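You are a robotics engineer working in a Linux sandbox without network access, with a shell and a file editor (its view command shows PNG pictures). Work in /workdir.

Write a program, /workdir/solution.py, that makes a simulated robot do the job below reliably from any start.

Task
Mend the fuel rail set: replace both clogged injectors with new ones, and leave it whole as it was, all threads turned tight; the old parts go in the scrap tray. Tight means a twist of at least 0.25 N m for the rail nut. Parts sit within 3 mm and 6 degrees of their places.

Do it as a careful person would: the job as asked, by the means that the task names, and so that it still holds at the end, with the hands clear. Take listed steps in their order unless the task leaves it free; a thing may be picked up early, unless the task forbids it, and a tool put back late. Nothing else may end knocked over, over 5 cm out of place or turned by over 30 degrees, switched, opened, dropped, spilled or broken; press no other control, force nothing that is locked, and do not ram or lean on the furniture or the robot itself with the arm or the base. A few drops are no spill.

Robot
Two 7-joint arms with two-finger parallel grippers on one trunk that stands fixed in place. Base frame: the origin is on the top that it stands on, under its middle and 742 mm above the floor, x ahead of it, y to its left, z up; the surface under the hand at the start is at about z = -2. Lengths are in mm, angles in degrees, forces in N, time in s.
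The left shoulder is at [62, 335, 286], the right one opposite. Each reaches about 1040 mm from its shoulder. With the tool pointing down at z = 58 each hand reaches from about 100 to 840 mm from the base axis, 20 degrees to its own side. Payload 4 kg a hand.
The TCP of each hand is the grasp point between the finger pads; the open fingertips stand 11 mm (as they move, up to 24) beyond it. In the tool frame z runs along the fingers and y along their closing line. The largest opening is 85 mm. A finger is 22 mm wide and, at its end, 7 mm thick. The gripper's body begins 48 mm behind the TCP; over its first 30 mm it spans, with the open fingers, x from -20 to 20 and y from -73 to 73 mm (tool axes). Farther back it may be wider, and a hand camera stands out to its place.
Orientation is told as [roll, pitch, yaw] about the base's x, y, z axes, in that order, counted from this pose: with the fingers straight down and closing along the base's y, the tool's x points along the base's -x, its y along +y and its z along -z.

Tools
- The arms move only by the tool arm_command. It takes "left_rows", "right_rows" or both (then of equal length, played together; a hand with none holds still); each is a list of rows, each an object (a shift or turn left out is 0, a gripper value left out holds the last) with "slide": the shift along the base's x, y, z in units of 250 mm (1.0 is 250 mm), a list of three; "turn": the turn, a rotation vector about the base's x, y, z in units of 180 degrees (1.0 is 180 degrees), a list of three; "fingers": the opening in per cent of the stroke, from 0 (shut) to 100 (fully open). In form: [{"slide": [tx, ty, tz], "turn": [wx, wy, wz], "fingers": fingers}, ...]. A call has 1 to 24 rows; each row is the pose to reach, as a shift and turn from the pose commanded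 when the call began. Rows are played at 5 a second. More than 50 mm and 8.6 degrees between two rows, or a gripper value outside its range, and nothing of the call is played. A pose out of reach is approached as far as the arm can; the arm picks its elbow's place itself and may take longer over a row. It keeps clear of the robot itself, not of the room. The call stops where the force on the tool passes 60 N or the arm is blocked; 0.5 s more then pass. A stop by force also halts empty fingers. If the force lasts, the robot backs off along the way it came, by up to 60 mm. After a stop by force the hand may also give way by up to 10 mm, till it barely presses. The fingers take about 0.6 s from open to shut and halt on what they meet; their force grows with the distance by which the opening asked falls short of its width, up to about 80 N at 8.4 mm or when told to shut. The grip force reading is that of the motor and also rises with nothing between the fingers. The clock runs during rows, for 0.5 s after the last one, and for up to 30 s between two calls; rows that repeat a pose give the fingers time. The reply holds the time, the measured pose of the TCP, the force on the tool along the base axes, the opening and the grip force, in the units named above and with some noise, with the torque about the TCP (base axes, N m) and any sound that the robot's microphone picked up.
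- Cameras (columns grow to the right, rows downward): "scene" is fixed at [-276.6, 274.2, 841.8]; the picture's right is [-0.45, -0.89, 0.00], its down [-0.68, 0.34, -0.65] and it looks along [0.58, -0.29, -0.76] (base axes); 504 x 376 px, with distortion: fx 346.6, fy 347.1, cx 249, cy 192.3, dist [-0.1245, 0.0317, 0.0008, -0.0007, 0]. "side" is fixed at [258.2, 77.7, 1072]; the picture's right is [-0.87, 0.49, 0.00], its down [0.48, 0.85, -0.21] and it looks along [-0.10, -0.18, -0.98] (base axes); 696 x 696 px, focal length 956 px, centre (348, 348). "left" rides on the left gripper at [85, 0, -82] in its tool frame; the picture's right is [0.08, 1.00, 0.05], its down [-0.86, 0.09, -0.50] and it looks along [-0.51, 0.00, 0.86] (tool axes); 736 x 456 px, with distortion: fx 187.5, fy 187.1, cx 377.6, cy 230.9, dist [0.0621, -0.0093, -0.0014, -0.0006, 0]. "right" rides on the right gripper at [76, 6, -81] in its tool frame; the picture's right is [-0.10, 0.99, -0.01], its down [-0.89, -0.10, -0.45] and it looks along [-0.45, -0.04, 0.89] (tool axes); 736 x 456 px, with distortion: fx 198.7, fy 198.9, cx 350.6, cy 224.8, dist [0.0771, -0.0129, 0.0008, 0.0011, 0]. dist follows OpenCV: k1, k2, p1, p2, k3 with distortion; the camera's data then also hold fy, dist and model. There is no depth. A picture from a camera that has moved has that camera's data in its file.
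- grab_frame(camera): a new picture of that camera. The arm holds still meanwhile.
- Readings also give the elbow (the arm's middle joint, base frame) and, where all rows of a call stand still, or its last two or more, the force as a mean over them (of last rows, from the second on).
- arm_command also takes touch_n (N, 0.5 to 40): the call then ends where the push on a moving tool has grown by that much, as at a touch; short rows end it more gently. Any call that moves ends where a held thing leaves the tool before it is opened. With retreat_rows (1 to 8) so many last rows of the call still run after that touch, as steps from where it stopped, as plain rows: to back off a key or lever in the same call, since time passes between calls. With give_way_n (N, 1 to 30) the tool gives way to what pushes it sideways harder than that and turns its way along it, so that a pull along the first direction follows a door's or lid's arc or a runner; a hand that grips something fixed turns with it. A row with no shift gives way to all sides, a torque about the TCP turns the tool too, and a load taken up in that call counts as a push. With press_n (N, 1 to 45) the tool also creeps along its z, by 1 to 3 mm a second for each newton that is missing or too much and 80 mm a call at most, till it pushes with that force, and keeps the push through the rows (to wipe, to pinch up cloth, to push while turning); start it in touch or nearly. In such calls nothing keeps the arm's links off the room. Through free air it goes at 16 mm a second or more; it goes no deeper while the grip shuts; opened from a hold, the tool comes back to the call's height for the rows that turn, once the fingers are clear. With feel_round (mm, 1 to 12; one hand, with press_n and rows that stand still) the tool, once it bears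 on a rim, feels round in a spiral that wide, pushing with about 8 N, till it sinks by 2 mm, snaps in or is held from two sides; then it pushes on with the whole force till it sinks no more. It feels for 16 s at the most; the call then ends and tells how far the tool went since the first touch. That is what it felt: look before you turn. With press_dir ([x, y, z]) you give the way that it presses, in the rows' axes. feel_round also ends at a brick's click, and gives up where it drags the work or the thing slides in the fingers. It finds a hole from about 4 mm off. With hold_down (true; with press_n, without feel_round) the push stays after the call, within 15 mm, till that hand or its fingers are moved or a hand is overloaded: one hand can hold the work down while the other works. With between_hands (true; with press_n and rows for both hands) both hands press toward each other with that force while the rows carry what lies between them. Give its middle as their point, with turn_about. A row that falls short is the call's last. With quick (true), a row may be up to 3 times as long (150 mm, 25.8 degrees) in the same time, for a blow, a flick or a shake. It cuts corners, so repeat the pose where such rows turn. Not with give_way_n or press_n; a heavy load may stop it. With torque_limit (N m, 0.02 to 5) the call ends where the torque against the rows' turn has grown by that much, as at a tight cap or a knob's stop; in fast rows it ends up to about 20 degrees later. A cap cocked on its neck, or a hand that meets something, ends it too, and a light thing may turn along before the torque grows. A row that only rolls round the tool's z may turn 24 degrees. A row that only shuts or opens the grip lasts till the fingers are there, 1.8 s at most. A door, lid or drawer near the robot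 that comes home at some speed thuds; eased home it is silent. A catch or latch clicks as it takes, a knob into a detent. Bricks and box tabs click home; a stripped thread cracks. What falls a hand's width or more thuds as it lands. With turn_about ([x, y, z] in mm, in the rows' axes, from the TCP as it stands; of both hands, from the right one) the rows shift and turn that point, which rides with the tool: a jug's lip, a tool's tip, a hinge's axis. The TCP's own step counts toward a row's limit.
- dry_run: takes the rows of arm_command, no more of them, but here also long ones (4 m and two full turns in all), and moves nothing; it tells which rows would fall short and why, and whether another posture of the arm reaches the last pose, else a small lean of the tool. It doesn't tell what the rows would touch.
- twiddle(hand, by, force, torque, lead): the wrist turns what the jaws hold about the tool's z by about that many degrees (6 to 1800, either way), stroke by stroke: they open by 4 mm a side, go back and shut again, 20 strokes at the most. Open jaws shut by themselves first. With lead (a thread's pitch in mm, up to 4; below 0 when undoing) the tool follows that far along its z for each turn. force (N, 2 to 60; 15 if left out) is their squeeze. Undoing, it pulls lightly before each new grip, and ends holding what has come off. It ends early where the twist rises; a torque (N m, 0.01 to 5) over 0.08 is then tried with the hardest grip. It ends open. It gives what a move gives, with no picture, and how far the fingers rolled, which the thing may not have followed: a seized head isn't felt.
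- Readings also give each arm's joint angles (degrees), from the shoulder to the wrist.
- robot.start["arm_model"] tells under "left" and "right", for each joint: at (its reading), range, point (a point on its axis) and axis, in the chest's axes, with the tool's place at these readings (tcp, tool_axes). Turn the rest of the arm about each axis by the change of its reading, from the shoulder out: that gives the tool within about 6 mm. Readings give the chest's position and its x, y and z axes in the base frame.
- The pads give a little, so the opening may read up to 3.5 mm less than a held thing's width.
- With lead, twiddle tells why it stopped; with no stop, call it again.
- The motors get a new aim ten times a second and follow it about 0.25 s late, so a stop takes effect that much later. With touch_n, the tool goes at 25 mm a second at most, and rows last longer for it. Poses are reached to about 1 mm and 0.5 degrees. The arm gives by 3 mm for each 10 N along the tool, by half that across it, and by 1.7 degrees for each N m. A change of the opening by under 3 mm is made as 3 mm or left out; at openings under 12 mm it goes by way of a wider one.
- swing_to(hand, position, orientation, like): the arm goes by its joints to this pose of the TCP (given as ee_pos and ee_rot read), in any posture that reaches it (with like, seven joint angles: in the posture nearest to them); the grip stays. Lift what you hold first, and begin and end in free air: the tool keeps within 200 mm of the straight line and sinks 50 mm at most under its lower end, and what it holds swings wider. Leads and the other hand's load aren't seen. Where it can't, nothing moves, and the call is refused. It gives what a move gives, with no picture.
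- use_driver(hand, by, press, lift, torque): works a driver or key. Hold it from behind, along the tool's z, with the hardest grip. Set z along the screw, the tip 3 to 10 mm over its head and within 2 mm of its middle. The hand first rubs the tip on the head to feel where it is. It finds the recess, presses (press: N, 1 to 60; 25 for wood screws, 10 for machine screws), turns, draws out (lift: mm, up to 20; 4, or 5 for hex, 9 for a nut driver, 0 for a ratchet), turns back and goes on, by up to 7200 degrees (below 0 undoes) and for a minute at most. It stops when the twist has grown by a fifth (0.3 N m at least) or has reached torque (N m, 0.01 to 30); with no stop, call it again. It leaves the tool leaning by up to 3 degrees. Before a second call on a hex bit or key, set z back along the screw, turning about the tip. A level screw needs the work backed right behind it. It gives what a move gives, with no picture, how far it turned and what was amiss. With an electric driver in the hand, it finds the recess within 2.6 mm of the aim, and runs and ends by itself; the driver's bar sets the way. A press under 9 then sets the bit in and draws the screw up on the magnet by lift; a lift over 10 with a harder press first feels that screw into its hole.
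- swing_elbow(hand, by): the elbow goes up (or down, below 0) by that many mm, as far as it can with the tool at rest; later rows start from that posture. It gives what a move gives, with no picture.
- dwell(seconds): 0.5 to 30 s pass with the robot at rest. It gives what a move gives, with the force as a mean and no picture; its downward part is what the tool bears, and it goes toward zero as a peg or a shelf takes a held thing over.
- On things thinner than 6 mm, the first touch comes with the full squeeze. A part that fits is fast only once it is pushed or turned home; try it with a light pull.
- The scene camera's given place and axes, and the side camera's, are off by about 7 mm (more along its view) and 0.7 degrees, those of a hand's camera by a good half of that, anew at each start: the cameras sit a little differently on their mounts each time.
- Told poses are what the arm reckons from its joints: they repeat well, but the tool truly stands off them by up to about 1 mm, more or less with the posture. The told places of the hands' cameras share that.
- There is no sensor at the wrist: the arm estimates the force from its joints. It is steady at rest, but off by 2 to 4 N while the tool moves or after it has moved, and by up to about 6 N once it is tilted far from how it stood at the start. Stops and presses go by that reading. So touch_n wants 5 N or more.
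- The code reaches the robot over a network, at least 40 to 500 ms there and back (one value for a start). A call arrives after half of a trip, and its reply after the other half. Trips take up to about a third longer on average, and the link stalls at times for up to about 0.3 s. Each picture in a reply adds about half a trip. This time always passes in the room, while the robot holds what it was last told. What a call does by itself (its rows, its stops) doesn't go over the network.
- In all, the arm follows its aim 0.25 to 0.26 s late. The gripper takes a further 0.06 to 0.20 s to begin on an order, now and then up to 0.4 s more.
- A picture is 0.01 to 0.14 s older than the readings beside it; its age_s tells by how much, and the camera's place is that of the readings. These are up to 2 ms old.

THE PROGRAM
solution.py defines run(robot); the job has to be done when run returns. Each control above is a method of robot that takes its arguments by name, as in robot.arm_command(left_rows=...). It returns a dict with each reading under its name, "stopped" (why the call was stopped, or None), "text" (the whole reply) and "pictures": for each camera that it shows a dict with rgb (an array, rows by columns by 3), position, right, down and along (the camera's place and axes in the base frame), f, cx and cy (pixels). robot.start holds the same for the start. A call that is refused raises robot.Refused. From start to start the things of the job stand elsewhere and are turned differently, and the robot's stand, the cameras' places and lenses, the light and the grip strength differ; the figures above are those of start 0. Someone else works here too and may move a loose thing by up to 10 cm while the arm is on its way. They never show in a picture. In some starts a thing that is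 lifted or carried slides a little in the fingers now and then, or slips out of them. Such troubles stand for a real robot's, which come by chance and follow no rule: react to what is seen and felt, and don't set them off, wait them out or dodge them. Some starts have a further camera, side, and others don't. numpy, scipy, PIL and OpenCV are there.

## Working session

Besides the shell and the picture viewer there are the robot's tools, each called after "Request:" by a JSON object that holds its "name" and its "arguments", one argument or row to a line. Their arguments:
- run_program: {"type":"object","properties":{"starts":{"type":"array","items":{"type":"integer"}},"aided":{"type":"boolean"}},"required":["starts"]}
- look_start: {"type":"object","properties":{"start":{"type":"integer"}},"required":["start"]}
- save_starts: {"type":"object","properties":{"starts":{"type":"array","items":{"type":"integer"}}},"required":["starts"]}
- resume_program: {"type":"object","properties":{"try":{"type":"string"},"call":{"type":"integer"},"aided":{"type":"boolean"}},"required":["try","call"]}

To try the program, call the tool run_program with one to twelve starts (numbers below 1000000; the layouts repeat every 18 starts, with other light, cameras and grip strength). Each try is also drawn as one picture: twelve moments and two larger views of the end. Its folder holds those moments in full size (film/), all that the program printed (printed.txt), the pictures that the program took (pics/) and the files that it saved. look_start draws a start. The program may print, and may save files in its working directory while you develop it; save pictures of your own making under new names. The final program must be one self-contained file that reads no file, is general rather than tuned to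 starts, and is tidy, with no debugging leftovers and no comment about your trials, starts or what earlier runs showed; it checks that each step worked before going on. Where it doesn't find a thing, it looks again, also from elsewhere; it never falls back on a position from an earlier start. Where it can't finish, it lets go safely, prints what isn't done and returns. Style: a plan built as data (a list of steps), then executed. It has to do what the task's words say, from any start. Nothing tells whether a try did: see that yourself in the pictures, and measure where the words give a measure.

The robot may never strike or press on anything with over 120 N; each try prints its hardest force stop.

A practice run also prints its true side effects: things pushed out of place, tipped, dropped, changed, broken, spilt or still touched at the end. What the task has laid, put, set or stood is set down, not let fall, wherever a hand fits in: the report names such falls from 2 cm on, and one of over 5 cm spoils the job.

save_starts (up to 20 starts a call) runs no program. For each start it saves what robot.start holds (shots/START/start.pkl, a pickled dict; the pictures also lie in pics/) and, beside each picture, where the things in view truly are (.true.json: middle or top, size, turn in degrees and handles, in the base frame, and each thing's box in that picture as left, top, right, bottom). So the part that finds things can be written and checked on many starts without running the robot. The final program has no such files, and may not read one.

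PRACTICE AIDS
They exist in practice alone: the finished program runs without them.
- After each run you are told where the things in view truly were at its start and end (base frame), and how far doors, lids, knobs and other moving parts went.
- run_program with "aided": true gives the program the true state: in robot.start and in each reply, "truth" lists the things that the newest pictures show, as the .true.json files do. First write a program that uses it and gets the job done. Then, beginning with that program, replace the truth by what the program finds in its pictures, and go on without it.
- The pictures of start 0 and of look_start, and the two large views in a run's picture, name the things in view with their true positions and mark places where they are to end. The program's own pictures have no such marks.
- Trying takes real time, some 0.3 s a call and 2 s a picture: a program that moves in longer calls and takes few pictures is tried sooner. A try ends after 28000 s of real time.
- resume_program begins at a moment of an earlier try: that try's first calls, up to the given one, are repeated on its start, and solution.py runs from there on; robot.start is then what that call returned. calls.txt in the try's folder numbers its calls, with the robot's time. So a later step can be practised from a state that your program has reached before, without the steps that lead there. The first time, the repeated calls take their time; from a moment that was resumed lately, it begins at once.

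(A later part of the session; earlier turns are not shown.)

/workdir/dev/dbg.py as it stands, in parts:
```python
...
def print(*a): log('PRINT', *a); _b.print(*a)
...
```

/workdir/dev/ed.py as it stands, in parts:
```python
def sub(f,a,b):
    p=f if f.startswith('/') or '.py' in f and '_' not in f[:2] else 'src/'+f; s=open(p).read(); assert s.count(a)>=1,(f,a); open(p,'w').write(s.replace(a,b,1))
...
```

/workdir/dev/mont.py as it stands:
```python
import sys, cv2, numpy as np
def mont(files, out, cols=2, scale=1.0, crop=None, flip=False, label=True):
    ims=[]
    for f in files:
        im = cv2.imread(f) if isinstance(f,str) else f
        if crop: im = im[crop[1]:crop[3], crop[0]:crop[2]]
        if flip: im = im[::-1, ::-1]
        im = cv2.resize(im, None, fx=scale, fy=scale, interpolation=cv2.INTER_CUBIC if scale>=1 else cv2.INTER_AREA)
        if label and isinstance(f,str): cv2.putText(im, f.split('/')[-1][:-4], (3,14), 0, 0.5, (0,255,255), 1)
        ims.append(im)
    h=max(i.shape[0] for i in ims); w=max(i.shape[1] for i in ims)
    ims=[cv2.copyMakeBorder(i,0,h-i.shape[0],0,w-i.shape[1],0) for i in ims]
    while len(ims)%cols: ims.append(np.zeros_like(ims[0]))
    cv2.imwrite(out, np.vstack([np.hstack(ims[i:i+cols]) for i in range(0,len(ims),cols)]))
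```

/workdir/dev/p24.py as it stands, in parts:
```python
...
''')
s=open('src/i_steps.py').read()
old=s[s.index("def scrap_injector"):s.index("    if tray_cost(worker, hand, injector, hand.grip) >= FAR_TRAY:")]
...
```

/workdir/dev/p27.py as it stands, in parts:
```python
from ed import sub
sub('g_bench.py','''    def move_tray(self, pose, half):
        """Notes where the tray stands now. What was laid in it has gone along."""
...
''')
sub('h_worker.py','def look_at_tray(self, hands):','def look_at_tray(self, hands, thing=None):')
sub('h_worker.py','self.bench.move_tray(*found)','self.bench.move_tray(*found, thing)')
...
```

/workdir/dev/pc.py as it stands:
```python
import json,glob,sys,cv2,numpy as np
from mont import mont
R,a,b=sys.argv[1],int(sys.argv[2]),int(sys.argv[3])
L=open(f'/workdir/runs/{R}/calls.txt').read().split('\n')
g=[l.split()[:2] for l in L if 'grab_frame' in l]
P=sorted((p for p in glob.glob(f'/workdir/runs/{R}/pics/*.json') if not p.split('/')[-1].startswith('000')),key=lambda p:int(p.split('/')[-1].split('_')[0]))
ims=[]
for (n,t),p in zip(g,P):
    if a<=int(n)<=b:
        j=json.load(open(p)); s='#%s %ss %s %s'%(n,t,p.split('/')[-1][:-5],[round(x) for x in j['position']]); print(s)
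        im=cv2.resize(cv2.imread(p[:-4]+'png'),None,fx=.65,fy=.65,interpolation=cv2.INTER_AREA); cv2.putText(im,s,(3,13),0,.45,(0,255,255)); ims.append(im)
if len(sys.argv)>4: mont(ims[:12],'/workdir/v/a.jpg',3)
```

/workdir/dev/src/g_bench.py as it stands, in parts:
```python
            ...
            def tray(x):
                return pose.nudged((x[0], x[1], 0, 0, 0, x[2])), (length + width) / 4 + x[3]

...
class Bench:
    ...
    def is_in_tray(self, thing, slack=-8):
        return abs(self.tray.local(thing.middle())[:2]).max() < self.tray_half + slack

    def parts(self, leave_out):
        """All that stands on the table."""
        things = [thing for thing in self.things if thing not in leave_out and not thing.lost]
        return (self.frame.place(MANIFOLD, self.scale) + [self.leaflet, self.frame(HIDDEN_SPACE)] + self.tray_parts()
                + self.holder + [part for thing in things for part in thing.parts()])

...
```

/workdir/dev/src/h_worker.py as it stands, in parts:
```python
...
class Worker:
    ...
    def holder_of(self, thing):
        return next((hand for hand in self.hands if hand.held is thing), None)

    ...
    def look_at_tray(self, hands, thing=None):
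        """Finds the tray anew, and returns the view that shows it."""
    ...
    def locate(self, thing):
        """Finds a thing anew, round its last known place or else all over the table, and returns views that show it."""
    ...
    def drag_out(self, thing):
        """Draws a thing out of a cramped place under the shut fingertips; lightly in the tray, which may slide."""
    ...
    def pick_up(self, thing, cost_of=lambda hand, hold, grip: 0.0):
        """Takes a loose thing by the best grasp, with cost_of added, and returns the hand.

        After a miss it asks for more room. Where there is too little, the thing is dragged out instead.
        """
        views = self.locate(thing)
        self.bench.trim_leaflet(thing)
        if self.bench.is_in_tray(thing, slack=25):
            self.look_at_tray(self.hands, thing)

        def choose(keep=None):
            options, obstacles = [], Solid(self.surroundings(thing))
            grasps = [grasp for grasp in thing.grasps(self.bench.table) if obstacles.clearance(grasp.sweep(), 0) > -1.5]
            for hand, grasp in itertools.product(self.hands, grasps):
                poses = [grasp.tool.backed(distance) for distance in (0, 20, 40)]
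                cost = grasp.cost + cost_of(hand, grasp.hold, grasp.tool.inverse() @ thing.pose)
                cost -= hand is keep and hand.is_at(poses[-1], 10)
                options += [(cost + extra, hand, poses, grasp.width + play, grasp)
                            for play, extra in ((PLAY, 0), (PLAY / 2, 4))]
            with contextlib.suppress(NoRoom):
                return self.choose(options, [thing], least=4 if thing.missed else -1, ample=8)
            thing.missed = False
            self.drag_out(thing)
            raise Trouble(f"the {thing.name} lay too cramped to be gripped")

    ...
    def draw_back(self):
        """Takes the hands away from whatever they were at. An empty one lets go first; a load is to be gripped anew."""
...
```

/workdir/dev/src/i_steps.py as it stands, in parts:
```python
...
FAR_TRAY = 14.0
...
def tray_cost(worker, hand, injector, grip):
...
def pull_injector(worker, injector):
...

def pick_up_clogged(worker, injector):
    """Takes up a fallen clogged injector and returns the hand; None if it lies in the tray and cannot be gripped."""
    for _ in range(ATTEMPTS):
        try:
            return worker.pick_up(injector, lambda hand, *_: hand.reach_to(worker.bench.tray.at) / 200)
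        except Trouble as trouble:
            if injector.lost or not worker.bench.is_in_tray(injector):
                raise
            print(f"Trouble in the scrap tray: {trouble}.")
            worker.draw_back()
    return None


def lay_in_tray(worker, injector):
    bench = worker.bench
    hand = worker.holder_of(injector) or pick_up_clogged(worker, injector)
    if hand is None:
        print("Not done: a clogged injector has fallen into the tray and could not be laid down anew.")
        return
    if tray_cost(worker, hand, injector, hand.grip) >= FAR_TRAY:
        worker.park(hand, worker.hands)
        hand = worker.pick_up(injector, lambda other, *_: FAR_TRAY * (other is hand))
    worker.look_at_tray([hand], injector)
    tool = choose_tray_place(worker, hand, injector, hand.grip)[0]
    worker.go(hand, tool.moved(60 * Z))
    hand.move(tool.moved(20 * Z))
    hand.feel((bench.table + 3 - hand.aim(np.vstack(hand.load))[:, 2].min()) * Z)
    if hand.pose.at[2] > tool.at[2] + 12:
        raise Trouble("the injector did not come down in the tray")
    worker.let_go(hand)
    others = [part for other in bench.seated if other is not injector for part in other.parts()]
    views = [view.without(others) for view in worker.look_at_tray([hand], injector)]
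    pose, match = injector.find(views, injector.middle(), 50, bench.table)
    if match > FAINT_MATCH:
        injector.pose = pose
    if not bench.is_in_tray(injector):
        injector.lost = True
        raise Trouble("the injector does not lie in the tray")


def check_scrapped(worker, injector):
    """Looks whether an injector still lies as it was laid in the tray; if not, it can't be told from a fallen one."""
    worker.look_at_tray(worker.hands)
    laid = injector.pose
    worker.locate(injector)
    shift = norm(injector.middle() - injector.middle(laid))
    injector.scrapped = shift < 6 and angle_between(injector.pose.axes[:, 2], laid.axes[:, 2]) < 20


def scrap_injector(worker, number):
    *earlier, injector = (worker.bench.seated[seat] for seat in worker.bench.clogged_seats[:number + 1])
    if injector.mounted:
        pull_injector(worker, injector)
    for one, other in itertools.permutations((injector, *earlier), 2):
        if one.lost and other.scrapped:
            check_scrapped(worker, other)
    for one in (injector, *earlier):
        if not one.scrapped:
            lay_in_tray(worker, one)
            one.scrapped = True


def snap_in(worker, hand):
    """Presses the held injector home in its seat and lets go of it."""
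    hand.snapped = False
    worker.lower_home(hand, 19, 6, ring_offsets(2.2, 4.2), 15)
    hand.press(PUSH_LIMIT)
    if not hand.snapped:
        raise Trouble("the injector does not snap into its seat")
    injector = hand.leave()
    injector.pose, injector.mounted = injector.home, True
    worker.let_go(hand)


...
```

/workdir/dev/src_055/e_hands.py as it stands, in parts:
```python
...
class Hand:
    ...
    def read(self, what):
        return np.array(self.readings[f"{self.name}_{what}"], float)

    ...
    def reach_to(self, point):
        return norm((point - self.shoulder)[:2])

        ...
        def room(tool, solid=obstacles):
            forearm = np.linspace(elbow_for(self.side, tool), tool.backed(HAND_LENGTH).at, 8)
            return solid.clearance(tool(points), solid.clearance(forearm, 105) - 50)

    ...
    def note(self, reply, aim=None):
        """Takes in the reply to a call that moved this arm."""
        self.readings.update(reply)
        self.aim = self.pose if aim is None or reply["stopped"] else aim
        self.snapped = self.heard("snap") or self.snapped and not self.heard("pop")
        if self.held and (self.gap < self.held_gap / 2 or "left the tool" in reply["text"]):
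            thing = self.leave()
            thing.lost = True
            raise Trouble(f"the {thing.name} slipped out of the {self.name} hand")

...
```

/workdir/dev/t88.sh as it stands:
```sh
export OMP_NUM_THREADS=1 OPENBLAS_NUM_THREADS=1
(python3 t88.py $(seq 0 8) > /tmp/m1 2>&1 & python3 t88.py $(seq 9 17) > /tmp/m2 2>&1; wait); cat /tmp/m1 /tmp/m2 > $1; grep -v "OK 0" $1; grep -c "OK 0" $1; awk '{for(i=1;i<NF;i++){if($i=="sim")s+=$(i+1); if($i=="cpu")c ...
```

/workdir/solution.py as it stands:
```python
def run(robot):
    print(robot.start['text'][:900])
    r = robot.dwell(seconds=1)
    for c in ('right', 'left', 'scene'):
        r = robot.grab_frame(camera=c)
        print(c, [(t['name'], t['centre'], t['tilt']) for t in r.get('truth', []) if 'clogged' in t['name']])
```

Request:
{"name": "resume_program", "arguments": {
  "try": "055_start180",
  "call": 227,
  "aided": true
}}

```text
start 180: the program ran to its end; ended at 506 s after 4 calls; force stops 0; side effects: inj old is still touched; picture: runs/061_start180/film.png
truly, at the start (base frame, mm): fuel rail middle [235.0, -24.0, 115.0], turned -80.0 degrees; port injector middle [214.0, 76.0, 72.0], turned -80.0 degrees; port injector middle [225.0, 9.0, 72.0], turned -80.0 degrees; port injector middle [276.0, 147.0, 8.0], turned 54.0 degrees; port injector middle [32.0, 200.0, 7.0], turned -103.0 degrees; rail nut middle [210.0, 124.0, 133.0], turned -71.0 degrees; rail nut middle [261.0, -173.0, 132.0], turned -149.0 degrees; clogged injector middle [236.0, -59.0, 72.0], turned -80.0 degrees; clogged injector middle [248.0, -127.0, 72.0], turned -80.0 degrees; scrap tray inside top [292.0, -315.0, 2.0], turned 113.0 degrees; leaflet middle [484.0, 116.0, 128.0], turned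 -84.0 degrees; scrap tray middle [292.0, -315.0, 16.0], turned -67.0 degrees
truly, at the end (base frame, mm): fuel rail middle [470.0, -424.0, 20.0], turned -155.0 degrees; port injector middle [214.0, 76.0, 72.0], turned -80.0 degrees; port injector middle [225.0, 9.0, 72.0], turned -80.0 degrees; port injector middle [276.0, 147.0, 8.0], turned 57.0 degrees; port injector middle [32.0, 200.0, 7.0], turned -103.0 degrees; rail nut middle [397.0, 476.0, 5.0], turned 50.0 degrees; rail nut middle [520.0, -275.0, 5.0], turned 88.0 degrees; clogged injector middle [303.0, -328.0, 11.0], turned 142.0 degrees; clogged injector middle [248.0, -127.0, 117.0], turned -80.0 degrees; scrap tray inside top [292.0, -315.0, 2.0], turned 113.0 degrees; scrap tray middle [292.0, -315.0, 16.0], turned -67.0 degrees; leaflet middle [484.0, 116.0, 128.0], turned -84.0 degrees
t: 503.0
left_ee_pos: [370.1, 540.2, 379.6]
left_ee_rot: [-0.2, -0.4, -119.9]
left_contact_force: [-1.0, 1.4, 0.8]
left_wrist_torque: [-0.31, -0.03, 0.07]
left_finger_gap: 85.2
left_grip_force: 0.1
left_joint angles: [-31.8, 8.5, 3.0, 83.9, -0.4, 88.1, -25.3]
left_elbow: [109.9, 367.0, 702.1]
right_ee_pos: [252.5, -127.1, 163.4]
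right_ee_rot: [-0.3, 0.2, -95.6]
right_contact_force: [0.1, -0.2, -0.9]
right_wrist_torque: [0.03, -0.11, -0.11]
right_finger_gap: 12.8
right_grip_force: 47.6
right_joint angles: [22.3, 10.5, -26.9, 127.2, 6.4, 43.6, 31.0]
right_elbow: [131.0, -307.9, 700.1]
right joints allow a turn about the tool's z of: [220.0, -230.0]
chest position: [-0.2, -0.0, 285.7]
chest axes: [[1.0, 0.0, 0.0], [0.0, 1.0, 0.0], [0.0, 0.0, 1.0]]
right [('clogged injector', [303.0, -328.0, 11.0], 90), ('clogged injector', [248.0, -127.0, 117.0], 0)]
left [('clogged injector', [303.0, -328.0, 11.0], 90), ('clogged injector', [248.0, -127.0, 117.0], 0)]
scene [('clogged injector', [303.0, -328.0, 11.0], 90), ('clogged injector', [248.0, -127.0, 117.0], 0)]
```

Request:
{"name": "resume_program", "arguments": {
  "try": "055_start186",
  "call": 218,
  "aided": true
}}

```text
start 186: the program ran to its end; ended at 513 s after 4 calls; force stops 0; side effects: none; picture: runs/062_start186/film.png
truly, at the start (base frame, mm): fuel rail middle [274.0, 70.0, 116.0], turned -83.0 degrees; port injector middle [85.0, 178.0, 2.0], turned 139.0 degrees; port injector middle [167.0, 49.0, 2.0], turned -42.0 degrees; port injector middle [274.0, 33.0, 70.0], turned -83.0 degrees; port injector middle [283.0, -39.0, 70.0], turned -83.0 degrees; rail nut middle [255.0, 228.0, 133.0], turned 71.0 degrees; rail nut middle [294.0, -88.0, 135.0], turned 139.0 degrees; clogged injector middle [265.0, 105.0, 70.0], turned -83.0 degrees; clogged injector middle [256.0, 177.0, 70.0], turned -83.0 degrees; scrap tray inside top [319.0, -214.0, -3.0], turned 89.0 degrees; leaflet middle [545.0, 180.0, 129.0], turned -83.0 degrees; scrap tray middle [319.0, -214.0, 11.0], turned -91.0 degrees
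truly, at the end (base frame, mm): fuel rail middle [170.0, -200.0, 16.0], turned -83.0 degrees; port injector middle [85.0, 178.0, 2.0], turned 139.0 degrees; port injector middle [167.0, 49.0, 2.0], turned -42.0 degrees; port injector middle [274.0, 33.0, 70.0], turned -83.0 degrees; port injector middle [283.0, -39.0, 70.0], turned -83.0 degrees; rail nut middle [445.0, 525.0, 0.0], turned 92.0 degrees; rail nut middle [521.0, -175.0, 0.0], turned -44.0 degrees; clogged injector middle [368.0, -246.0, 6.0], turned 176.0 degrees; clogged injector middle [339.0, -169.0, 6.0], turned -120.0 degrees; scrap tray inside top [319.0, -214.0, -3.0], turned 89.0 degrees; scrap tray middle [319.0, -214.0, 11.0], turned -91.0 degrees
taken
right [('clogged injector', [368.0, -246.0, 6.0], 90), ('clogged injector', [339.0, -169.0, 6.0], 90)]
left [('clogged injector', [368.0, -246.0, 6.0], 90), ('clogged injector', [339.0, -169.0, 6.0], 90)]
scene [('clogged injector', [368.0, -246.0, 6.0], 90), ('clogged injector', [339.0, -169.0, 6.0], 90)]
```

Request:
{"name": "resume_program", "arguments": {
  "try": "055_start180",
  "call": 229,
  "aided": true
}}

```text
start 180: the program ran to its end; ended at 509 s after 4 calls; force stops 0; side effects: inj old is still touched; picture: runs/063_start180/film.png
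truly, at the start (base frame, mm): fuel rail middle [235.0, -24.0, 115.0], turned -80.0 degrees; port injector middle [214.0, 76.0, 72.0], turned -80.0 degrees; port injector middle [225.0, 9.0, 72.0], turned -80.0 degrees; port injector middle [276.0, 147.0, 8.0], turned 54.0 degrees; port injector middle [32.0, 200.0, 7.0], turned -103.0 degrees; rail nut middle [210.0, 124.0, 133.0], turned -71.0 degrees; rail nut middle [261.0, -173.0, 132.0], turned -149.0 degrees; clogged injector middle [236.0, -59.0, 72.0], turned -80.0 degrees; clogged injector middle [248.0, -127.0, 72.0], turned -80.0 degrees; scrap tray inside top [292.0, -315.0, 2.0], turned 113.0 degrees; leaflet middle [484.0, 116.0, 128.0], turned -84.0 degrees; scrap tray middle [292.0, -315.0, 16.0], turned -67.0 degrees
truly, at the end (base frame, mm): fuel rail middle [470.0, -424.0, 20.0], turned -155.0 degrees; port injector middle [214.0, 76.0, 72.0], turned -80.0 degrees; port injector middle [225.0, 9.0, 72.0], turned -80.0 degrees; port injector middle [276.0, 147.0, 8.0], turned 57.0 degrees; port injector middle [32.0, 200.0, 7.0], turned -103.0 degrees; rail nut middle [397.0, 476.0, 5.0], turned 50.0 degrees; rail nut middle [520.0, -275.0, 5.0], turned 88.0 degrees; clogged injector middle [303.0, -328.0, 11.0], turned 142.0 degrees; clogged injector middle [288.0, -316.0, 140.0], turned -75.0 degrees; scrap tray inside top [292.0, -315.0, 2.0], turned 113.0 degrees; scrap tray middle [292.0, -315.0, 16.0], turned -67.0 degrees
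t: 506.3
left_ee_pos: [370.1, 540.1, 380.0]
left_ee_rot: [0.0, -0.1, -119.9]
left_contact_force: [-0.4, 1.2, 2.0]
left_mean force: [-0.46, 1.23, 1.85]
left_wrist_torque: [-0.25, 0.13, 0.08]
left_finger_gap: 85.2
left_grip_force: 0.1
left_joint angles: [-31.9, 8.2, 3.0, 84.1, -0.5, 87.8, -25.2]
left_elbow: [109.1, 366.8, 701.9]
right_ee_pos: [292.2, -314.6, 187.0]
right_ee_rot: [-0.1, 0.0, -90.2]
right_contact_force: [-0.4, 1.0, -0.2]
right_mean force: [-0.89, 0.64, -0.22]
right_wrist_torque: [-0.08, -0.07, -0.09]
right_finger_gap: 12.8
right_grip_force: 47.9
right_joint angles: [-11.9, 0.3, -15.3, 131.6, 0.2, 48.2, 86.2]
right_elbow: [60.0, -335.9, 706.8]
right joints allow a turn about the tool's z of: [260.0, -80.0]
chest position: [-0.2, -0.0, 285.7]
chest axes: [[1.0, 0.0, 0.0], [0.0, 1.0, 0.0], [0.0, 0.0, 1.0]]
right [('clogged injector', [303.0, -328.0, 11.0], 90), ('clogged injector', [288.0, -316.0, 140.0], 0)]
left [('clogged injector', [303.0, -328.0, 11.0], 90), ('clogged injector', [288.0, -316.0, 140.0], 0)]
scene [('clogged injector', [303.0, -328.0, 11.0], 90), ('clogged injector', [288.0, -316.0, 140.0], 0)]
```

Request:
{"name": "resume_program", "arguments": {
  "try": "055_start180",
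  "call": 230,
  "aided": true
}}

```text
start 180: the program ran to its end; ended at 510 s after 4 calls; force stops 0; side effects: inj old is still touched; picture: runs/064_start180/film.png
truly, at the start (base frame, mm): fuel rail middle [235.0, -24.0, 115.0], turned -80.0 degrees; port injector middle [214.0, 76.0, 72.0], turned -80.0 degrees; port injector middle [225.0, 9.0, 72.0], turned -80.0 degrees; port injector middle [276.0, 147.0, 8.0], turned 54.0 degrees; port injector middle [32.0, 200.0, 7.0], turned -103.0 degrees; rail nut middle [210.0, 124.0, 133.0], turned -71.0 degrees; rail nut middle [261.0, -173.0, 132.0], turned -149.0 degrees; clogged injector middle [236.0, -59.0, 72.0], turned -80.0 degrees; clogged injector middle [248.0, -127.0, 72.0], turned -80.0 degrees; scrap tray inside top [292.0, -315.0, 2.0], turned 113.0 degrees; leaflet middle [484.0, 116.0, 128.0], turned -84.0 degrees; scrap tray middle [292.0, -315.0, 16.0], turned -67.0 degrees
truly, at the end (base frame, mm): fuel rail middle [470.0, -424.0, 20.0], turned -155.0 degrees; port injector middle [214.0, 76.0, 72.0], turned -80.0 degrees; port injector middle [225.0, 9.0, 72.0], turned -80.0 degrees; port injector middle [276.0, 147.0, 8.0], turned 57.0 degrees; port injector middle [32.0, 200.0, 7.0], turned -103.0 degrees; rail nut middle [397.0, 476.0, 5.0], turned 50.0 degrees; rail nut middle [520.0, -275.0, 5.0], turned 88.0 degrees; clogged injector middle [303.0, -328.0, 11.0], turned 142.0 degrees; clogged injector middle [288.0, -316.0, 140.0], turned -75.0 degrees; scrap tray inside top [292.0, -315.0, 2.0], turned 113.0 degrees; scrap tray middle [292.0, -315.0, 16.0], turned -67.0 degrees
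t: 507.2
left_ee_pos: [370.1, 540.1, 380.0]
left_ee_rot: [0.0, -0.1, -119.9]
left_contact_force: [-0.4, 1.2, 1.9]
left_mean force: [-0.36, 1.21, 1.97]
left_wrist_torque: [-0.25, 0.14, 0.08]
left_finger_gap: 85.2
left_grip_force: 0.1
left_joint angles: [-31.9, 8.2, 3.0, 84.1, -0.5, 87.8, -25.2]
left_elbow: [109.1, 366.8, 701.9]
right_ee_pos: [292.2, -314.6, 187.0]
right_ee_rot: [-0.1, 0.0, -90.2]
right_contact_force: [-0.6, 1.3, -0.2]
right_mean force: [-0.43, 1.28, -0.25]
right_wrist_torque: [-0.12, -0.1, -0.08]
right_finger_gap: 12.8
right_grip_force: 47.9
right_joint angles: [-11.9, 0.3, -15.3, 131.6, 0.2, 48.2, 86.2]
right_elbow: [60.0, -335.9, 706.8]
right joints allow a turn about the tool's z of: [260.0, -80.0]
chest position: [-0.2, -0.0, 285.7]
chest axes: [[1.0, 0.0, 0.0], [0.0, 1.0, 0.0], [0.0, 0.0, 1.0]]
right [('clogged injector', [303.0, -328.0, 11.0], 90), ('clogged injector', [288.0, -316.0, 140.0], 0)]
left [('clogged injector', [303.0, -328.0, 11.0], 90), ('clogged injector', [288.0, -316.0, 140.0], 0)]
scene [('clogged injector', [303.0, -328.0, 11.0], 90), ('clogged injector', [288.0, -316.0, 140.0], 0)]
```

```bash
cd /workdir/dev; python3 pc.py 055_start180 220 245; cd ../runs; for r in 055 058 060 063 064; do echo $r; sed -n 226,236p ${r}_start180/calls.txt | tr '\n' ';'; echo; done; grep -h "left the tool" */log.txt | cut -c1-330 | sed 's/  */ /g' | tail -12
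```

```text
#220 490.2s 257_right [260, -50, 246]
#225 496.9s 262_right [261, -51, 201]
#235 513.1s 273_right [292, -239, 302]
#239 520.5s 277_right [330, -382, 302]
#242 524.4s 280_right [353, -411, 214]
#245 529.3s 284_right [383, -308, 214]
055
226 500.8 s arm_command;227 503.0 s arm_command;228 503.4 s dry_run;229 505.7 s arm_command;230 507.5 s arm_command;231 509.3 s arm_command;232 510.9 s arm_command;233 511.2 s dry_run;234 512.9 s arm_command;235 513.1 s grab_frame;236 513.7 s dry_run;
058
226 500.8 s arm_command;227 503.0 s arm_command;228 503.4 s dry_run;229 505.7 s arm_command;230 507.5 s arm_command;231 509.3 s arm_command;232 510.9 s arm_command;233 511.2 s dry_run;234 512.9 s arm_command;235 513.1 s grab_frame;236 513.4 s grab_frame;
060
226 500.8 s arm_command;227 503.0 s arm_command;228 503.4 s dry_run;229 505.7 s arm_command;230 507.5 s arm_command;231 509.3 s arm_command;232 510.9 s arm_command;233 511.2 s dry_run;234 512.9 s arm_command;235 513.1 s grab_frame;236 513.4 s grab_frame;
063
226 500.8 s arm_command;227 503.0 s arm_command;228 503.4 s dry_run;229 506.3 s arm_command;230 508.0 s dwell;231 508.2 s grab_frame;232 508.5 s grab_frame;233 508.9 s grab_frame;
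064
226 500.8 s arm_command;227 503.0 s arm_command;228 503.4 s dry_run;229 506.3 s arm_command;230 507.2 s arm_command;231 508.9 s dwell;232 509.1 s grab_frame;233 509.4 s grab_frame;234 509.7 s grab_frame;
1195.2 #550 L follow<travel<travel [374.1 515. 198.1] [ -0.4 0.5 175.2] g 0.0 F [ 0 -1 -1] T 0.12 q [-34 15 -5 111 2 53 34] heard: thud stopped in row 6 (left hand): the held thing left the tool; the commanded pose is now the measured one
 430.6 #158 L follow<travel<travel [ 407.3 -200.1 47.9] [ -0.3 24.1 179.9] g 0.0 F [1 0 2] T 0.15 q [ 74 54 14 78 17 41 -79] stopped in row 14 (left hand): the held thing left the tool; the commanded pose is now the measured one
1130.5 #451 R shift<lift<pick_up [ 220.1 -294.3 58. ] [ 17. -12.2 97. ] g 64.0 F [-1 -1 4] T 0.0 q [ 1 28 6 141 -21 32 -56] stopped in row 14 (right hand): the held thing left the tool; the commanded pose is now the measured one
1739.8 #721 R follow<travel<travel [205.1 246.7 165. ] [ -20.7 -1.7 -116.9] g 0.0 F [-1 -1 1] T -0.06 q [ 48 51 -38 67 9 66 -14] heard: thud stopped in row 12 (right hand): the held thing left the tool; the commanded pose is now the measured one
1827.8 #757 R follow<move<travel [154.3 238.1 177.4] [ 9. 0.6 111.8] g 0.0 F [ 1 -1 1] T 0.04 q [ 85 47 18 61 -20 81 -135] stopped in row 6 (right hand): the held thing left the tool; the commanded pose is now the measured one
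3154.8 #1344 L follow<travel<travel [ 362.2 -180.7 197.9] [ 0. -0.1 177.7] g 0.0 F [1 0 1] T 0.16 q [ 50 45 -20 61 15 76 -66] heard: thud stopped in row 6 (left hand): the held thing left the tool; the commanded pose is now the measured one
 727.0 #320 L shift<lift<pick_up [ 218. -275.6 45.3] [ 0. -23.9 156.1] g 0.0 F [ 0 1 -1] T -0.01 q [ 61 77 -32 28 14 94 -51] stopped in row 12 (left hand): the held thing left the tool; the commanded pose is now the measured one
 888.1 #397 R follow<move<travel [187.1 11.6 167.7] [ -0.1 0.4 139.9] g 0.0 F [ 2 -1 0] T -0.13 q [ 49 20 -26 113 12 49 -122] stopped in row 2 (right hand): the held thing left the tool; the commanded pose is now the measured one
1257.3 #559 L shift<lift<pick_up [ 63.8 -62.9 54.7] [11.5 37.3 2.5] g 0.0 F [-3 2 -1] T -0.03 q [ 59 50 -12 98 -24 60 130] stopped in row 16 (left hand): the held thing left the tool; the commanded pose is now the measured one
1171.1 #64 L set_gap<close_on<pick_up [173.3 70.7 48.3] [ -18.5 12.2 -171.4] g 27.2 F [-1 1 21] T 0.05 q [ 92 37 17 121 4 41 -91] stopped in row 1 (left hand): the held thing left the tool; the commanded pose is now the measured one
1210.0 #84 L set_gap<close_on<pick_up [169. 60.9 39. ] [ -19.4 25.1 -176.4] g 0.0 F [-2 -2 11] T -0.45 q [ 106 43 22 120 13 41 -107] stopped in row 1 (left hand): the held thing left the tool; the commanded pose is now the measured one
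1244.4 #101 L set_gap<close_on<pick_up [167.2 65.4 39.8] [ -18.3 25.1 -175.7] g 0.0 F [-1 2 4] T -0.24 q [ 112 43 29 122 7 39 -101] stopped in row 1 (left hand): the held thing left the tool; the commanded pose is now the measured one
```

```bash
cd /workdir/runs; grep -c "" /dev/null; for d in 026 028 029 030 035 037 038 041 048 049 055; do grep -H "slipped" ${d}_*/printed.txt; done | sed "s/.printed.txt:Trouble in the step//; s/slipped out of the//" > /tmp/sl.txt; wc -l /tmp/sl.txt; sed "s/^[^']*'//; s/'.*//" /tmp/sl.txt | sort | uniq -c; grep scrap /tmp/sl.txt
```

```text
0
62 /tmp/sl.txt
      7 fit the first new injector
     12 fit the second new injector
      4 put the rail back
      7 scrap the first clogged injector
      4 scrap the second clogged injector
      4 screw the first rail nut on tight
      6 screw the second rail nut on tight
      6 take off the first rail nut
      3 take off the rail
      9 take off the second rail nut
028_start84 'scrap the first clogged injector': the injector  left hand.
028_start91 'scrap the first clogged injector': the injector  right hand.
030_start103 'scrap the second clogged injector': the injector  left hand.
035_start107 'scrap the first clogged injector': the injector  left hand.
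037_start139 'scrap the first clogged injector': the injector  left hand.
037_start139 'scrap the first clogged injector': the injector  left hand.
041_start143 'scrap the second clogged injector': the injector  right hand.
041_start145 'scrap the first clogged injector': the injector  left hand.
048_start154 'scrap the first clogged injector': the injector  right hand.
055_start180 'scrap the second clogged injector': the injector  right hand.
055_start186 'scrap the second clogged injector': the injector  left hand.
```

```bash
cd /workdir/runs; for r in 028_start84 028_start91 030_start103 035_start107 037_start139; do echo == $r; [ -f $r/log.txt ] && awk '/STEP scrap the first/{on=1} /STEP fit the first/{on=0} on' $r/log.txt | sed 's/  */ /g; s/ q \[[^]]*\]//' | grep -E "lift|left the tool|SEE injector find|let_go" | grep -v "follow<move<let_go" | cut -c1-125; done
```

```text
== 028_start84
 485.6 #218 view 22 left look<take<lift
 489.5 #219 L shift<lift<pull_injector [288.5 85. 144.5] [-0.3 -0.2 82.1] g 12.5 F [ 1 -1 -2] T -0.13 heard: pop
 497.1 #225 L follow<travel<travel [ 234.8 -238.9 172.4] [ 8.6 2.1 80.1] g 0.0 F [ 0 -1 -1] T 0.06 heard: thud stopped in row
 519.9 #238 SEE injector find match 0.62 [ 228.7 -250.6 26.7] yaw -88.3 tilt 1.3 cpu 0.8
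 540.4 #249 SEE injector find match 0.74 [ 230.3 -249.2 30.4] yaw -90.0 tilt 0.2 cpu 0.9
 551.4 #258 view 29 left look<take<lift
 555.4 #259 L shift<lift<pick_up [ 234.8 -249. 107.4] [-0.3 0. 90. ] g 12.5 F [ 1 -1 -1] T -0.06
 568.5 #267 L set_gap<let_go<scrap_injector [ 261.9 -218.6 61.4] [ -0.2 -40.7 -174.1] g 24.8 F [0 1 2] T 0.21
 574.8 #273 SEE injector find match 0.77 [ 257.6 -238. 11.7] yaw -48.0 tilt 86.6 cpu 0.4
 594.5 #284 view 33 right look<take<lift
 598.4 #285 R shift<lift<pull_injector [270.5 -51. 144.1] [ 0. 0.4 -127.6] g 12.5 F [ 0 -1 -2] T 0.06 heard: pop
 612.7 #294 R set_gap<let_go<scrap_injector [ 272.1 -250.1 60.8] [ -0.3 -40.1 -143.1] g 24.8 F [ 1 -1 0] T -0.13
 618.1 #299 SEE injector find match 0.67 [ 272.9 -286.4 13.8] yaw 102.4 tilt 82.2 cpu 0.5
== 028_start91
 509.1 #243 view 22 right look<take<lift
 513.2 #244 R shift<lift<pull_injector [202.4 185.1 139.3] [ -0.1 -0.1 -113.4] g 12.5 F [ 1 0 -1] T -0.08 heard: pop
 516.9 #247 R follow<travel<travel [292.7 -0.7 162.2] [ -0.2 0.2 -116.4] g 0.0 F [ 2 0 -2] T 0.04 stopped in row 7 (right han
 529.8 #257 SEE injector find match 0.61 [260.7 85.3 11.7] yaw 125.5 tilt 95.8 cpu 0.8
 551.3 #268 SEE injector find match 0.57 [262.2 83.5 15.1] yaw -47.5 tilt 72.5 cpu 0.8
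 579.5 #281 SEE injector find match 0.67 [260.9 83.1 12.9] yaw -48.4 tilt 70.8 cpu 0.8
 602.3 #292 SEE injector find match 0.75 [263.5 84.4 13.7] yaw -48.3 tilt 66.1 cpu 0.9
 614.3 #300 SEE injector find match 0.60 [262.9 84.9 8.3] yaw 126.9 tilt 82.2 cpu 1.0
 629.6 #309 SEE injector find match 0.65 [262.3 84.9 13.3] yaw -49.7 tilt 65.7 cpu 0.8
 641.8 #317 SEE injector find match 0.58 [271.5 90.5 18.2] yaw 132.9 tilt 91.9 cpu 0.9
 653.0 #325 SEE injector find match 0.69 [262.5 85.7 12.3] yaw -53.8 tilt 68.3 cpu 0.8
== 030_start103
 454.9 #199 view 22 left look<take<lift
 459.1 #200 L shift<lift<pull_injector [274.9 98.1 148.8] [ 0. 0.2 87.2] g 12.9 F [-1 0 0] T 0.0 heard: pop
 476.0 #209 L set_gap<let_go<scrap_injector [ 263.7 -212.2 63.7] [ 0.2 -40.5 178.2] g 25.2 F [-1 0 0] T 0.02
 483.0 #215 SEE injector find match 0.73 [ 234.7 -187.4 15.2] yaw 147.5 tilt 84.3 cpu 0.4
 496.1 #223 view 26 left look<take<lift
 500.3 #224 L shift<lift<pull_injector [267.9 -40.8 148.8] [ 0.3 0.1 87.3] g 12.9 F [ 0 0 -1] T 0.01 heard: pop
 514.1 #232 L follow<move<scrap_injector [ 200.5 -241. 84.2] [ -0.1 -39.9 -31.5] g 0.0 F [ 0 0 -1] T 0.07 stopped in row 3 (l
 540.0 #245 SEE injector find match 0.72 [ 218.5 -226.4 7.3] yaw -125.0 tilt 74.4 cpu 0.8
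 563.6 #256 SEE injector find match 0.76 [ 218.1 -226.8 11.4] yaw -123.8 tilt 72.6 cpu 0.9
 588.4 #267 R shift<lift<pick_up [ 240.8 -242.5 55.8] [ 0. -30.8 144.4] g 19.3 F [-1 -1 0] T -0.38
 604.0 #276 R set_gap<let_go<scrap_injector [ 258.8 -242.4 41.4] [ -10.8 -10.8 -136.5] g 31.6 F [-1 -1 0] T -0.05
 610.9 #282 SEE injector find match 0.72 [ 243.7 -250.5 14.4] yaw -51.6 tilt 86.0 cpu 0.4
== 035_start107
 443.5 #196 view 22 left look<take<lift
 447.7 #197 L shift<lift<pull_injector [203.2 -36. 143.8] [-0.1 -0.1 96.1] g 12.9 F [ 2 -1 -1] T -0.11 heard: pop
 462.0 #205 L follow<move<scrap_injector [ 281.8 -341.4 69. ] [ 0.1 52.2 55.8] g 0.0 F [-1 1 0] T 0.55 stopped in row 3 (left
 485.9 #218 SEE injector find match 0.75 [ 285.3 -368.1 13.7] yaw -3.4 tilt 90.2 | err [ 0.3 -1.1 5.7] yaw 177.0 tilt 90 cpu 
 494.5 #224 SEE injector find match 0.70 [ 285.7 -368. 13.2] yaw -4.8 tilt 89.4 | err [ 0.7 -1. 5.2] yaw 177.0 tilt 90 cpu 0.
 507.6 #232 view 29 right look<take<lift
 511.8 #233 R shift<lift<pull_injector [ 217.2 -171.5 143.2] [ -0.2 0.1 125.9] g 12.2 F [ 1 1 -3] T 0.1 heard: pop
 526.7 #242 R set_gap<let_go<scrap_injector [ 232.6 -389.6 59. ] [ 0. -40.5 115.2] g 23.5 F [-3 0 3] T -0.19
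 533.1 #247 SEE injector find match 0.76 [ 208.7 -369.5 17. ] yaw -146.5 tilt 83.6 | err [-0.3 0.5 9. ] yaw 24.0 tilt 90 cpu 
== 037_start139
 460.3 #218 view 28 left look<take<lift
 464.4 #219 L shift<lift<pull_injector [273.7 98.5 148.4] [-0.1 -0.1 87.2] g 12.8 F [ 1 -1 -1] T -0.03 heard: pop
 473.9 #225 L follow<travel<travel [ 273.4 -236.5 118.9] [ 8. -29.7 157.8] g 0.0 F [ 0 -2 -1] T 0.04 stopped in row 13 (left 
 499.4 #239 SEE injector find match 0.79 [ 260. -274.6 12.7] yaw -135.6 tilt 85.9 cpu 0.8
 524.4 #251 SEE injector find match 0.74 [ 260. -274.1 15.1] yaw -140.9 tilt 89.0 cpu 0.8
 539.7 #260 L shift<lift<pick_up [ 252.7 -255.2 59.5] [ 0.2 1.7 127.2] g 18.0 F [ 1 0 -2] T -0.26
 541.6 #261 L follow<move<travel [ 252.1 -255.2 89.8] [ 0.2 1.7 127.2] g 0.0 F [1 1 0] T 0.01 stopped in row 3 (left hand): t
 562.9 #273 SEE injector find match 0.80 [ 215.2 -230.3 11.4] yaw 136.6 tilt 88.2 cpu 0.8
 584.8 #284 SEE injector find match 0.82 [ 214.1 -230.2 11.9] yaw 126.7 tilt 89.9 cpu 0.9
 609.2 #295 R shift<lift<pick_up [ 242.7 -215.4 58.5] [ -0.1 -12.8 -144.3] g 18.8 F [ 0 0 -1] T 0.18
 622.3 #304 R set_gap<let_go<scrap_injector [ 264.8 -214.5 28.4] [ 0.3 -15. 177.6] g 30.4 F [ 0 -1 0] T 0.18
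 628.3 #310 SEE injector find match 0.84 [ 233.7 -210.1 13.6] yaw 117.2 tilt 87.7 cpu 0.4
 650.6 #323 view 43 left look<take<lift
 654.7 #324 L shift<lift<pull_injector [266.3 -40. 149.1] [-0.3 -0.1 87.2] g 12.8 F [1 1 0] T 0.02 heard: pop
 672.4 #334 L set_gap<let_go<scrap_injector [ 202. -242.6 62.7] [ -0.4 -39.8 -31.3] g 25.2 F [2 0 1] T 0.2
 685.2 #340 SEE injector find match 0.84 [ 233. -252.1 17.4] yaw 52.0 tilt 92.0 cpu 0.4
```

Request:
{"name": "resume_program", "arguments": {
  "try": "028_start84",
  "call": 238,
  "aided": true
}}

```text
start 84: the program ran to its end; ended at 522 s after 4 calls; force stops 0; side effects: none; picture: runs/065_start84/film.png
truly, at the start (base frame, mm): fuel rail middle [284.0, 51.0, 110.0], turned -97.0 degrees; port injector middle [293.0, 153.0, 68.0], turned -97.0 degrees; port injector middle [224.0, 383.0, 4.0], turned 68.0 degrees; port injector middle [275.0, 18.0, 68.0], turned -97.0 degrees; port injector middle [156.0, 95.0, 5.0], turned 34.0 degrees; rail nut middle [303.0, 199.0, 126.0], turned -97.0 degrees; rail nut middle [265.0, -97.0, 126.0], turned -97.0 degrees; clogged injector middle [284.0, 86.0, 68.0], turned -97.0 degrees; clogged injector middle [266.0, -49.0, 68.0], turned -97.0 degrees; scrap tray inside top [238.0, -247.0, -1.0], turned 96.0 degrees; leaflet middle [580.0, 135.0, 133.0], turned -91.0 degrees; scrap tray middle [238.0, -247.0, 13.0], turned -84.0 degrees
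truly, at the end (base frame, mm): fuel rail middle [320.0, 525.0, 17.0], turned -8.0 degrees; port injector middle [293.0, 153.0, 68.0], turned -97.0 degrees; port injector middle [224.0, 383.0, 4.0], turned 68.0 degrees; port injector middle [275.0, 18.0, 68.0], turned -97.0 degrees; port injector middle [156.0, 95.0, 5.0], turned 34.0 degrees; rail nut middle [546.0, 475.0, 2.0], turned -12.0 degrees; rail nut middle [446.0, -175.0, 2.0], turned 75.0 degrees; clogged injector middle [229.0, -249.0, 29.0], turned -90.0 degrees; clogged injector middle [266.0, -49.0, 68.0], turned -97.0 degrees; scrap tray inside top [238.0, -247.0, -1.0], turned 96.0 degrees; scrap tray middle [238.0, -247.0, 13.0], turned -84.0 degrees
taken
right [('clogged injector', [229.0, -249.0, 29.0], 0), ('clogged injector', [266.0, -49.0, 68.0], 0)]
left [('clogged injector', [229.0, -249.0, 29.0], 0), ('clogged injector', [266.0, -49.0, 68.0], 0)]
scene [('clogged injector', [229.0, -249.0, 29.0], 0), ('clogged injector', [266.0, -49.0, 68.0], 0)]
```

```bash
cd /workdir/dev && cat > p28.py <<'E'
from ed import sub
sub('h_worker.py','''        After a miss it asks for more room. Where there is too little, the thing is dragged out instead.
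''','''        After a miss it asks for more room. Where there is too little, the thing is dragged out instead, unless it is
        scrap that lies in the tray.
''')
sub('h_worker.py','''            self.look_at_tray(self.hands, thing)

''','''            self.look_at_tray(self.hands, thing)
        may_stay = self.bench.is_scrapped(thing)

''')
sub('h_worker.py','least=4 if thing.missed else -1','least=4 if thing.missed else 1 if may_stay else -1')
sub('h_worker.py','''            self.drag_out(thing)
''','''            if not may_stay:
                self.drag_out(thing)
''')
sub('g_bench.py','''    def parts(self, leave_out):
''','''    def is_scrapped(self, thing):
        return thing in self.seated and not thing.lost and self.is_in_tray(thing)

    def parts(self, leave_out):
''')
s=open('src/i_steps.py').read()
a=s.index('def pick_up_clogged'); b=s.index("    if tray_cost(worker, hand, injector, hand.grip) >= FAR_TRAY:")
s=s[:a]+'''def lay_in_tray(worker, injector):
    """Sets an injector down in the tray. One that has slipped into it is set down anew, if the fingers fit round it."""
    bench = worker.bench
    try:
        hand = worker.holder_of(injector) or worker.pick_up(injector, lambda hand, *_: hand.reach_to(bench.tray.at) / 200)
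    except Trouble:
        if not bench.is_scrapped(injector):
            raise
        print("A clogged injector that has slipped into the tray is left as it lies.")
        worker.draw_back()
        return
'''+s[b:]
a=s.index('def check_scrapped'); b=s.index("def snap_in")
s=s[:a]+'''def scrap_injector(worker, number):
    """If one has slipped, it may have knocked the other aside in the tray, so that is found anew first."""
    injectors = [worker.bench.seated[seat] for seat in worker.bench.clogged_seats[number::-1]]
    if injectors[0].mounted:
        pull_injector(worker, injectors[0])
    for one, other in itertools.permutations(injectors, 2):
        if one.lost and other.scrapped:
            worker.look_at_tray(worker.hands)
            worker.locate(other)
            other.scrapped = worker.bench.is_in_tray(other)
    for injector in injectors:
        if not injector.scrapped:
            lay_in_tray(worker, injector)
            injector.scrapped = True


'''+s[b:]
open('src/i_steps.py','w').write(s)
E
python3 p28.py; awk 'length>120{print FILENAME": "FNR": "$0}' src/*; grep -n -B2 -A22 "^def scrap_injector" src_055/i_steps.py
```

```text
src/i_steps.py: 167:         hand = worker.holder_of(injector) or worker.pick_up(injector, lambda hand, *_: hand.reach_to(bench.tray.at) / 200)
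160-
161-
162:def scrap_injector(worker, number):
163-    bench = worker.bench
164-    injector = bench.seated[bench.clogged_seats[number]]
165-    if injector.mounted:
166-        pull_injector(worker, injector)
167-    try:
168-        hand = (worker.holder_of(injector)
169-                or worker.pick_up(injector, lambda hand, *_: hand.reach_to(bench.tray.at) / 200))
170-    except NoRoom:
171-        if bench.is_in_tray(injector):
172-            print("A clogged injector has fallen into the tray, where no hand fits round it.")
173-            return
174-        raise
175-    if tray_cost(worker, hand, injector, hand.grip) >= FAR_TRAY:
176-        worker.park(hand, worker.hands)
177-        hand = worker.pick_up(injector, lambda other, *_: FAR_TRAY * (other is hand))
178-    worker.look_at_tray([hand])
179-    tool = choose_tray_place(worker, hand, injector, hand.grip)[0]
180-    worker.go(hand, tool.moved(60 * Z))
181-    hand.move(tool.moved(20 * Z))
182-    hand.feel((bench.table + 3 - hand.aim(np.vstack(hand.load))[:, 2].min()) * Z)
183-    if hand.pose.at[2] > tool.at[2] + 12:
184-        raise Trouble("the injector did not come down in the tray")
```

```bash
cd /workdir/dev && python3 - <<'E'
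from ed import sub
sub('i_steps.py','''    bench = worker.bench
    try:
        hand = worker.holder_of(injector) or worker.pick_up(injector, lambda hand, *_: hand.reach_to(bench.tray.at) / 200)
    except Trouble:
        if not bench.is_scrapped(injector):
''','''    bench, hand = worker.bench, worker.holder_of(injector)
    try:
        hand = hand or worker.pick_up(injector, lambda hand, *_: hand.reach_to(bench.tray.at) / 200)
    except Trouble:
        if worker.holder_of(injector) or not bench.is_scrapped(injector):
''')
E
timeout 560 bash mall.sh 0 18 | tail -20; ./final.sh
```

```text
0 ok sim 1187 cpu 38 Pl427/0 S33/0s Pr281/0 S50/1s S38/4s r:side r20 A0 r:side r4 A0
1 ok sim 1236 cpu 36 Kr130 Pl204/9 Pl322/0 r:awkward r8 l:side r20 A0 r:side r4 A0 Kr130
2 ok sim 1159 cpu 32 ELBOW ELBOW ELBOW Pl343/0 Pl389/0 S34/0s r:side r8 A0 l:side r20 A1
3 ok sim 1151 cpu 32 Pl242/0 Pl364/0 S16/0s l:side r22 A0 r:side r22 A9 S34/0s
4 ok sim 1220 cpu 32 Kr130 Pl218/0 Pl404/0 r:side r22 A1 r:side r3 A0 Kr130
5 ok sim 1187 cpu 32 Pl262/0 Pr393/0 S36/0s r:side r31 A0 l:side r9 A1
6 ok sim 1159 cpu 31 Pl251/0 Pl306/0 S33/0s r:side r6 A1 r:side r23 A1
7 ok sim 1198 cpu 32 Pl265/0 Pr400/0 S27/0s r:side r0 A0 S35/0s r:side r32 A0
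8 ok sim 1165 cpu 32 Pr318/0 Pr280/0 r:side r3 A0 r:side r55 A0
9 ok sim 1217 cpu 36 ELBOW ELBOW ELBOW Pl218/9 Pl304/0 S31/0s r:awkward r11 S36/0s l:side r36 A0 S33/0s r:side r26 A1
10 ok sim 1166 cpu 32 Pr289/0 Pr237/0 l:side r14 A1 r:side r9 A1
11 ok sim 1181 cpu 32 Pl339/0 Pr283/0 r:side r30 A1 r:side r6 A1 S21/0s
12 ok sim 1160 cpu 32 Pl335/0 Pr351/0 r:side r34 A0 S35/0s r:side r25 A1
13 ok sim 1137 cpu 28 Pl315/0 Pr356/0 S32/0s r:side r11 A0
14 ok sim 1163 cpu 31 Pr364/0 Pr328/0 S44/0s S37/0s r:side r1 S22/0s A3 r:side r6 A1 S23/0s S23/0s
15 ok sim 1179 cpu 32 Pr392/0 Pr305/0 S27/0s r:side r23 A0 r:side r36 A0
16 ok sim 1157 cpu 32 Pl259/0 Pr430/0 l:side r7 A1 r:side r4 S21/0s A1
17 ok sim 1212 cpu 33 Pl393/0 S35/0s Pr222/0 l:side r3 A0 r:side r25 A0
used once: ['__matmul__', '__call__', 'run']
unused in fit_on_edge ['row', 'row']
unused in fits ['reach', 'table']
unused in fits ['table']
lines 2411 longest 120
2212:        print("A clogged injector that has slipped into the tray is left as it lies.")
2362:    print(f"A rail nut has taken a twist of {nut.twist:.2f} N m.")
2395:            print(f"Trouble in the step '{title}': {trouble}.")
2406:            print("Not done: " + "; ".join(title for title, *_ in PLAN[number:-1] or [step]) + ".")
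2409:        print("Not done: the pads slip on a rail nut before it is surely tight.")
2411:        print("The fuel rail set is mended.")
18:# ---------------------------------------------------------------- geometry
174:# ---------------------------------------------------------------- the robot's shape
248:# ---------------------------------------------------------------- pictures
250:# A tint is the least of some linear mixes of r, g and b; a pixel has it where it passes a share of its brightness.
525:# ---------------------------------------------------------------- the parts' shapes
527:# The manifold's frame: on the table between the studs, x along the row, y toward the plenum.
539:# The rail, from the middle of its cups' rims.
547:# A nut, from the boss on its underside. Its faces are told by their rims and holes,
548:# and by rings that lie in the hole, on the face, inside the rim and outside it.
555:# Points on a nut's side as seen from its x, and points just beside it.
561:# An injector, from the tip of its nozzle, with the connector toward -y.
570:# The spares holder, from the table under its middle.
575:# The leaflet's stand, from the middle of its front edge; x runs from -1 to 1 over its width.
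579:# The space behind the leaflet, in the manifold's frame. It is hidden from the cameras, so the arms keep out of it.
583:# ---------------------------------------------------------------- the hands
972:# ---------------------------------------------------------------- the loose things
978:# How the tool may slant for a lying injector: about its closing line, across that, and at what cost.
1374:# ---------------------------------------------------------------- the bench
1642:# ---------------------------------------------------------------- looking, taking and putting down
2042:# ---------------------------------------------------------------- the steps
2051:# Where an injector may go in the tray: how far off its middle, how high, and at what cost. The last is on the other.
92fc7530feeb0f659bd58c3c388ffd74  ../solution.py
```

```bash
cd /workdir/dev && cp -r src src_066 && cp ../solution.py ../solution_066.py.bak; cat t8.py | head -20; timeout 400 bash t88.sh /tmp/x 2>&1 | tail -3
```

```text
from lib import *
import time,sys
ims=[]
for r in sys.argv[1:]:
    vs=[V(r,n) for n,d in meta(r) if 'survey' in d['who'] or '__init__' in d['who'] or n<=2]
    vs=[v.without(armparts(v)+STAND_PARTS) for v in vs]
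    t=time.time()
    try: b=Bench(vs)
    except Trouble as e: print(r,'TROUBLE',e); continue
    T={}
    for v in vs:
        for x in v.d['truth'] or []:
            if 'centre' in x: T[(x['name'],tuple(np.round(x['centre'])))]=x
    T=list(T.values())
    def nr(p,k): return min((t for t in T if k in t['name']),key=lambda t:norm(p-t['centre']))
    c=b.rail.pose(23*b.scale*Z); tr=nr(c,'fuel rail')
    out='%s n%d %.0fs rail %s s %.3f/%.3f'%(r[4:],len(vs),time.time()-t,(c-tr['centre']).round(0),b.scale,tr['size'][0]/339)
    out+=' clog %s'%[nr(b.seated[k].middle(),'injector')['name'][:4] for k in b.clogged_seats]
    out+=' tray %s'%(b.tray.at-nr(b.tray.at,'tray')['centre'])[:2].round(0)
    for s in b.spares: c=s.pose(np.array((0,-5,32))*b.scale); out+=' sp %s'%(c-nr(c,'port inj')['centre']).round(0)
15 2 rail [ 154. -385.] FAIL 8 {'the rail lay too cramped to be'} sim 320 cpu 11
105
71.8241 3.9537
```

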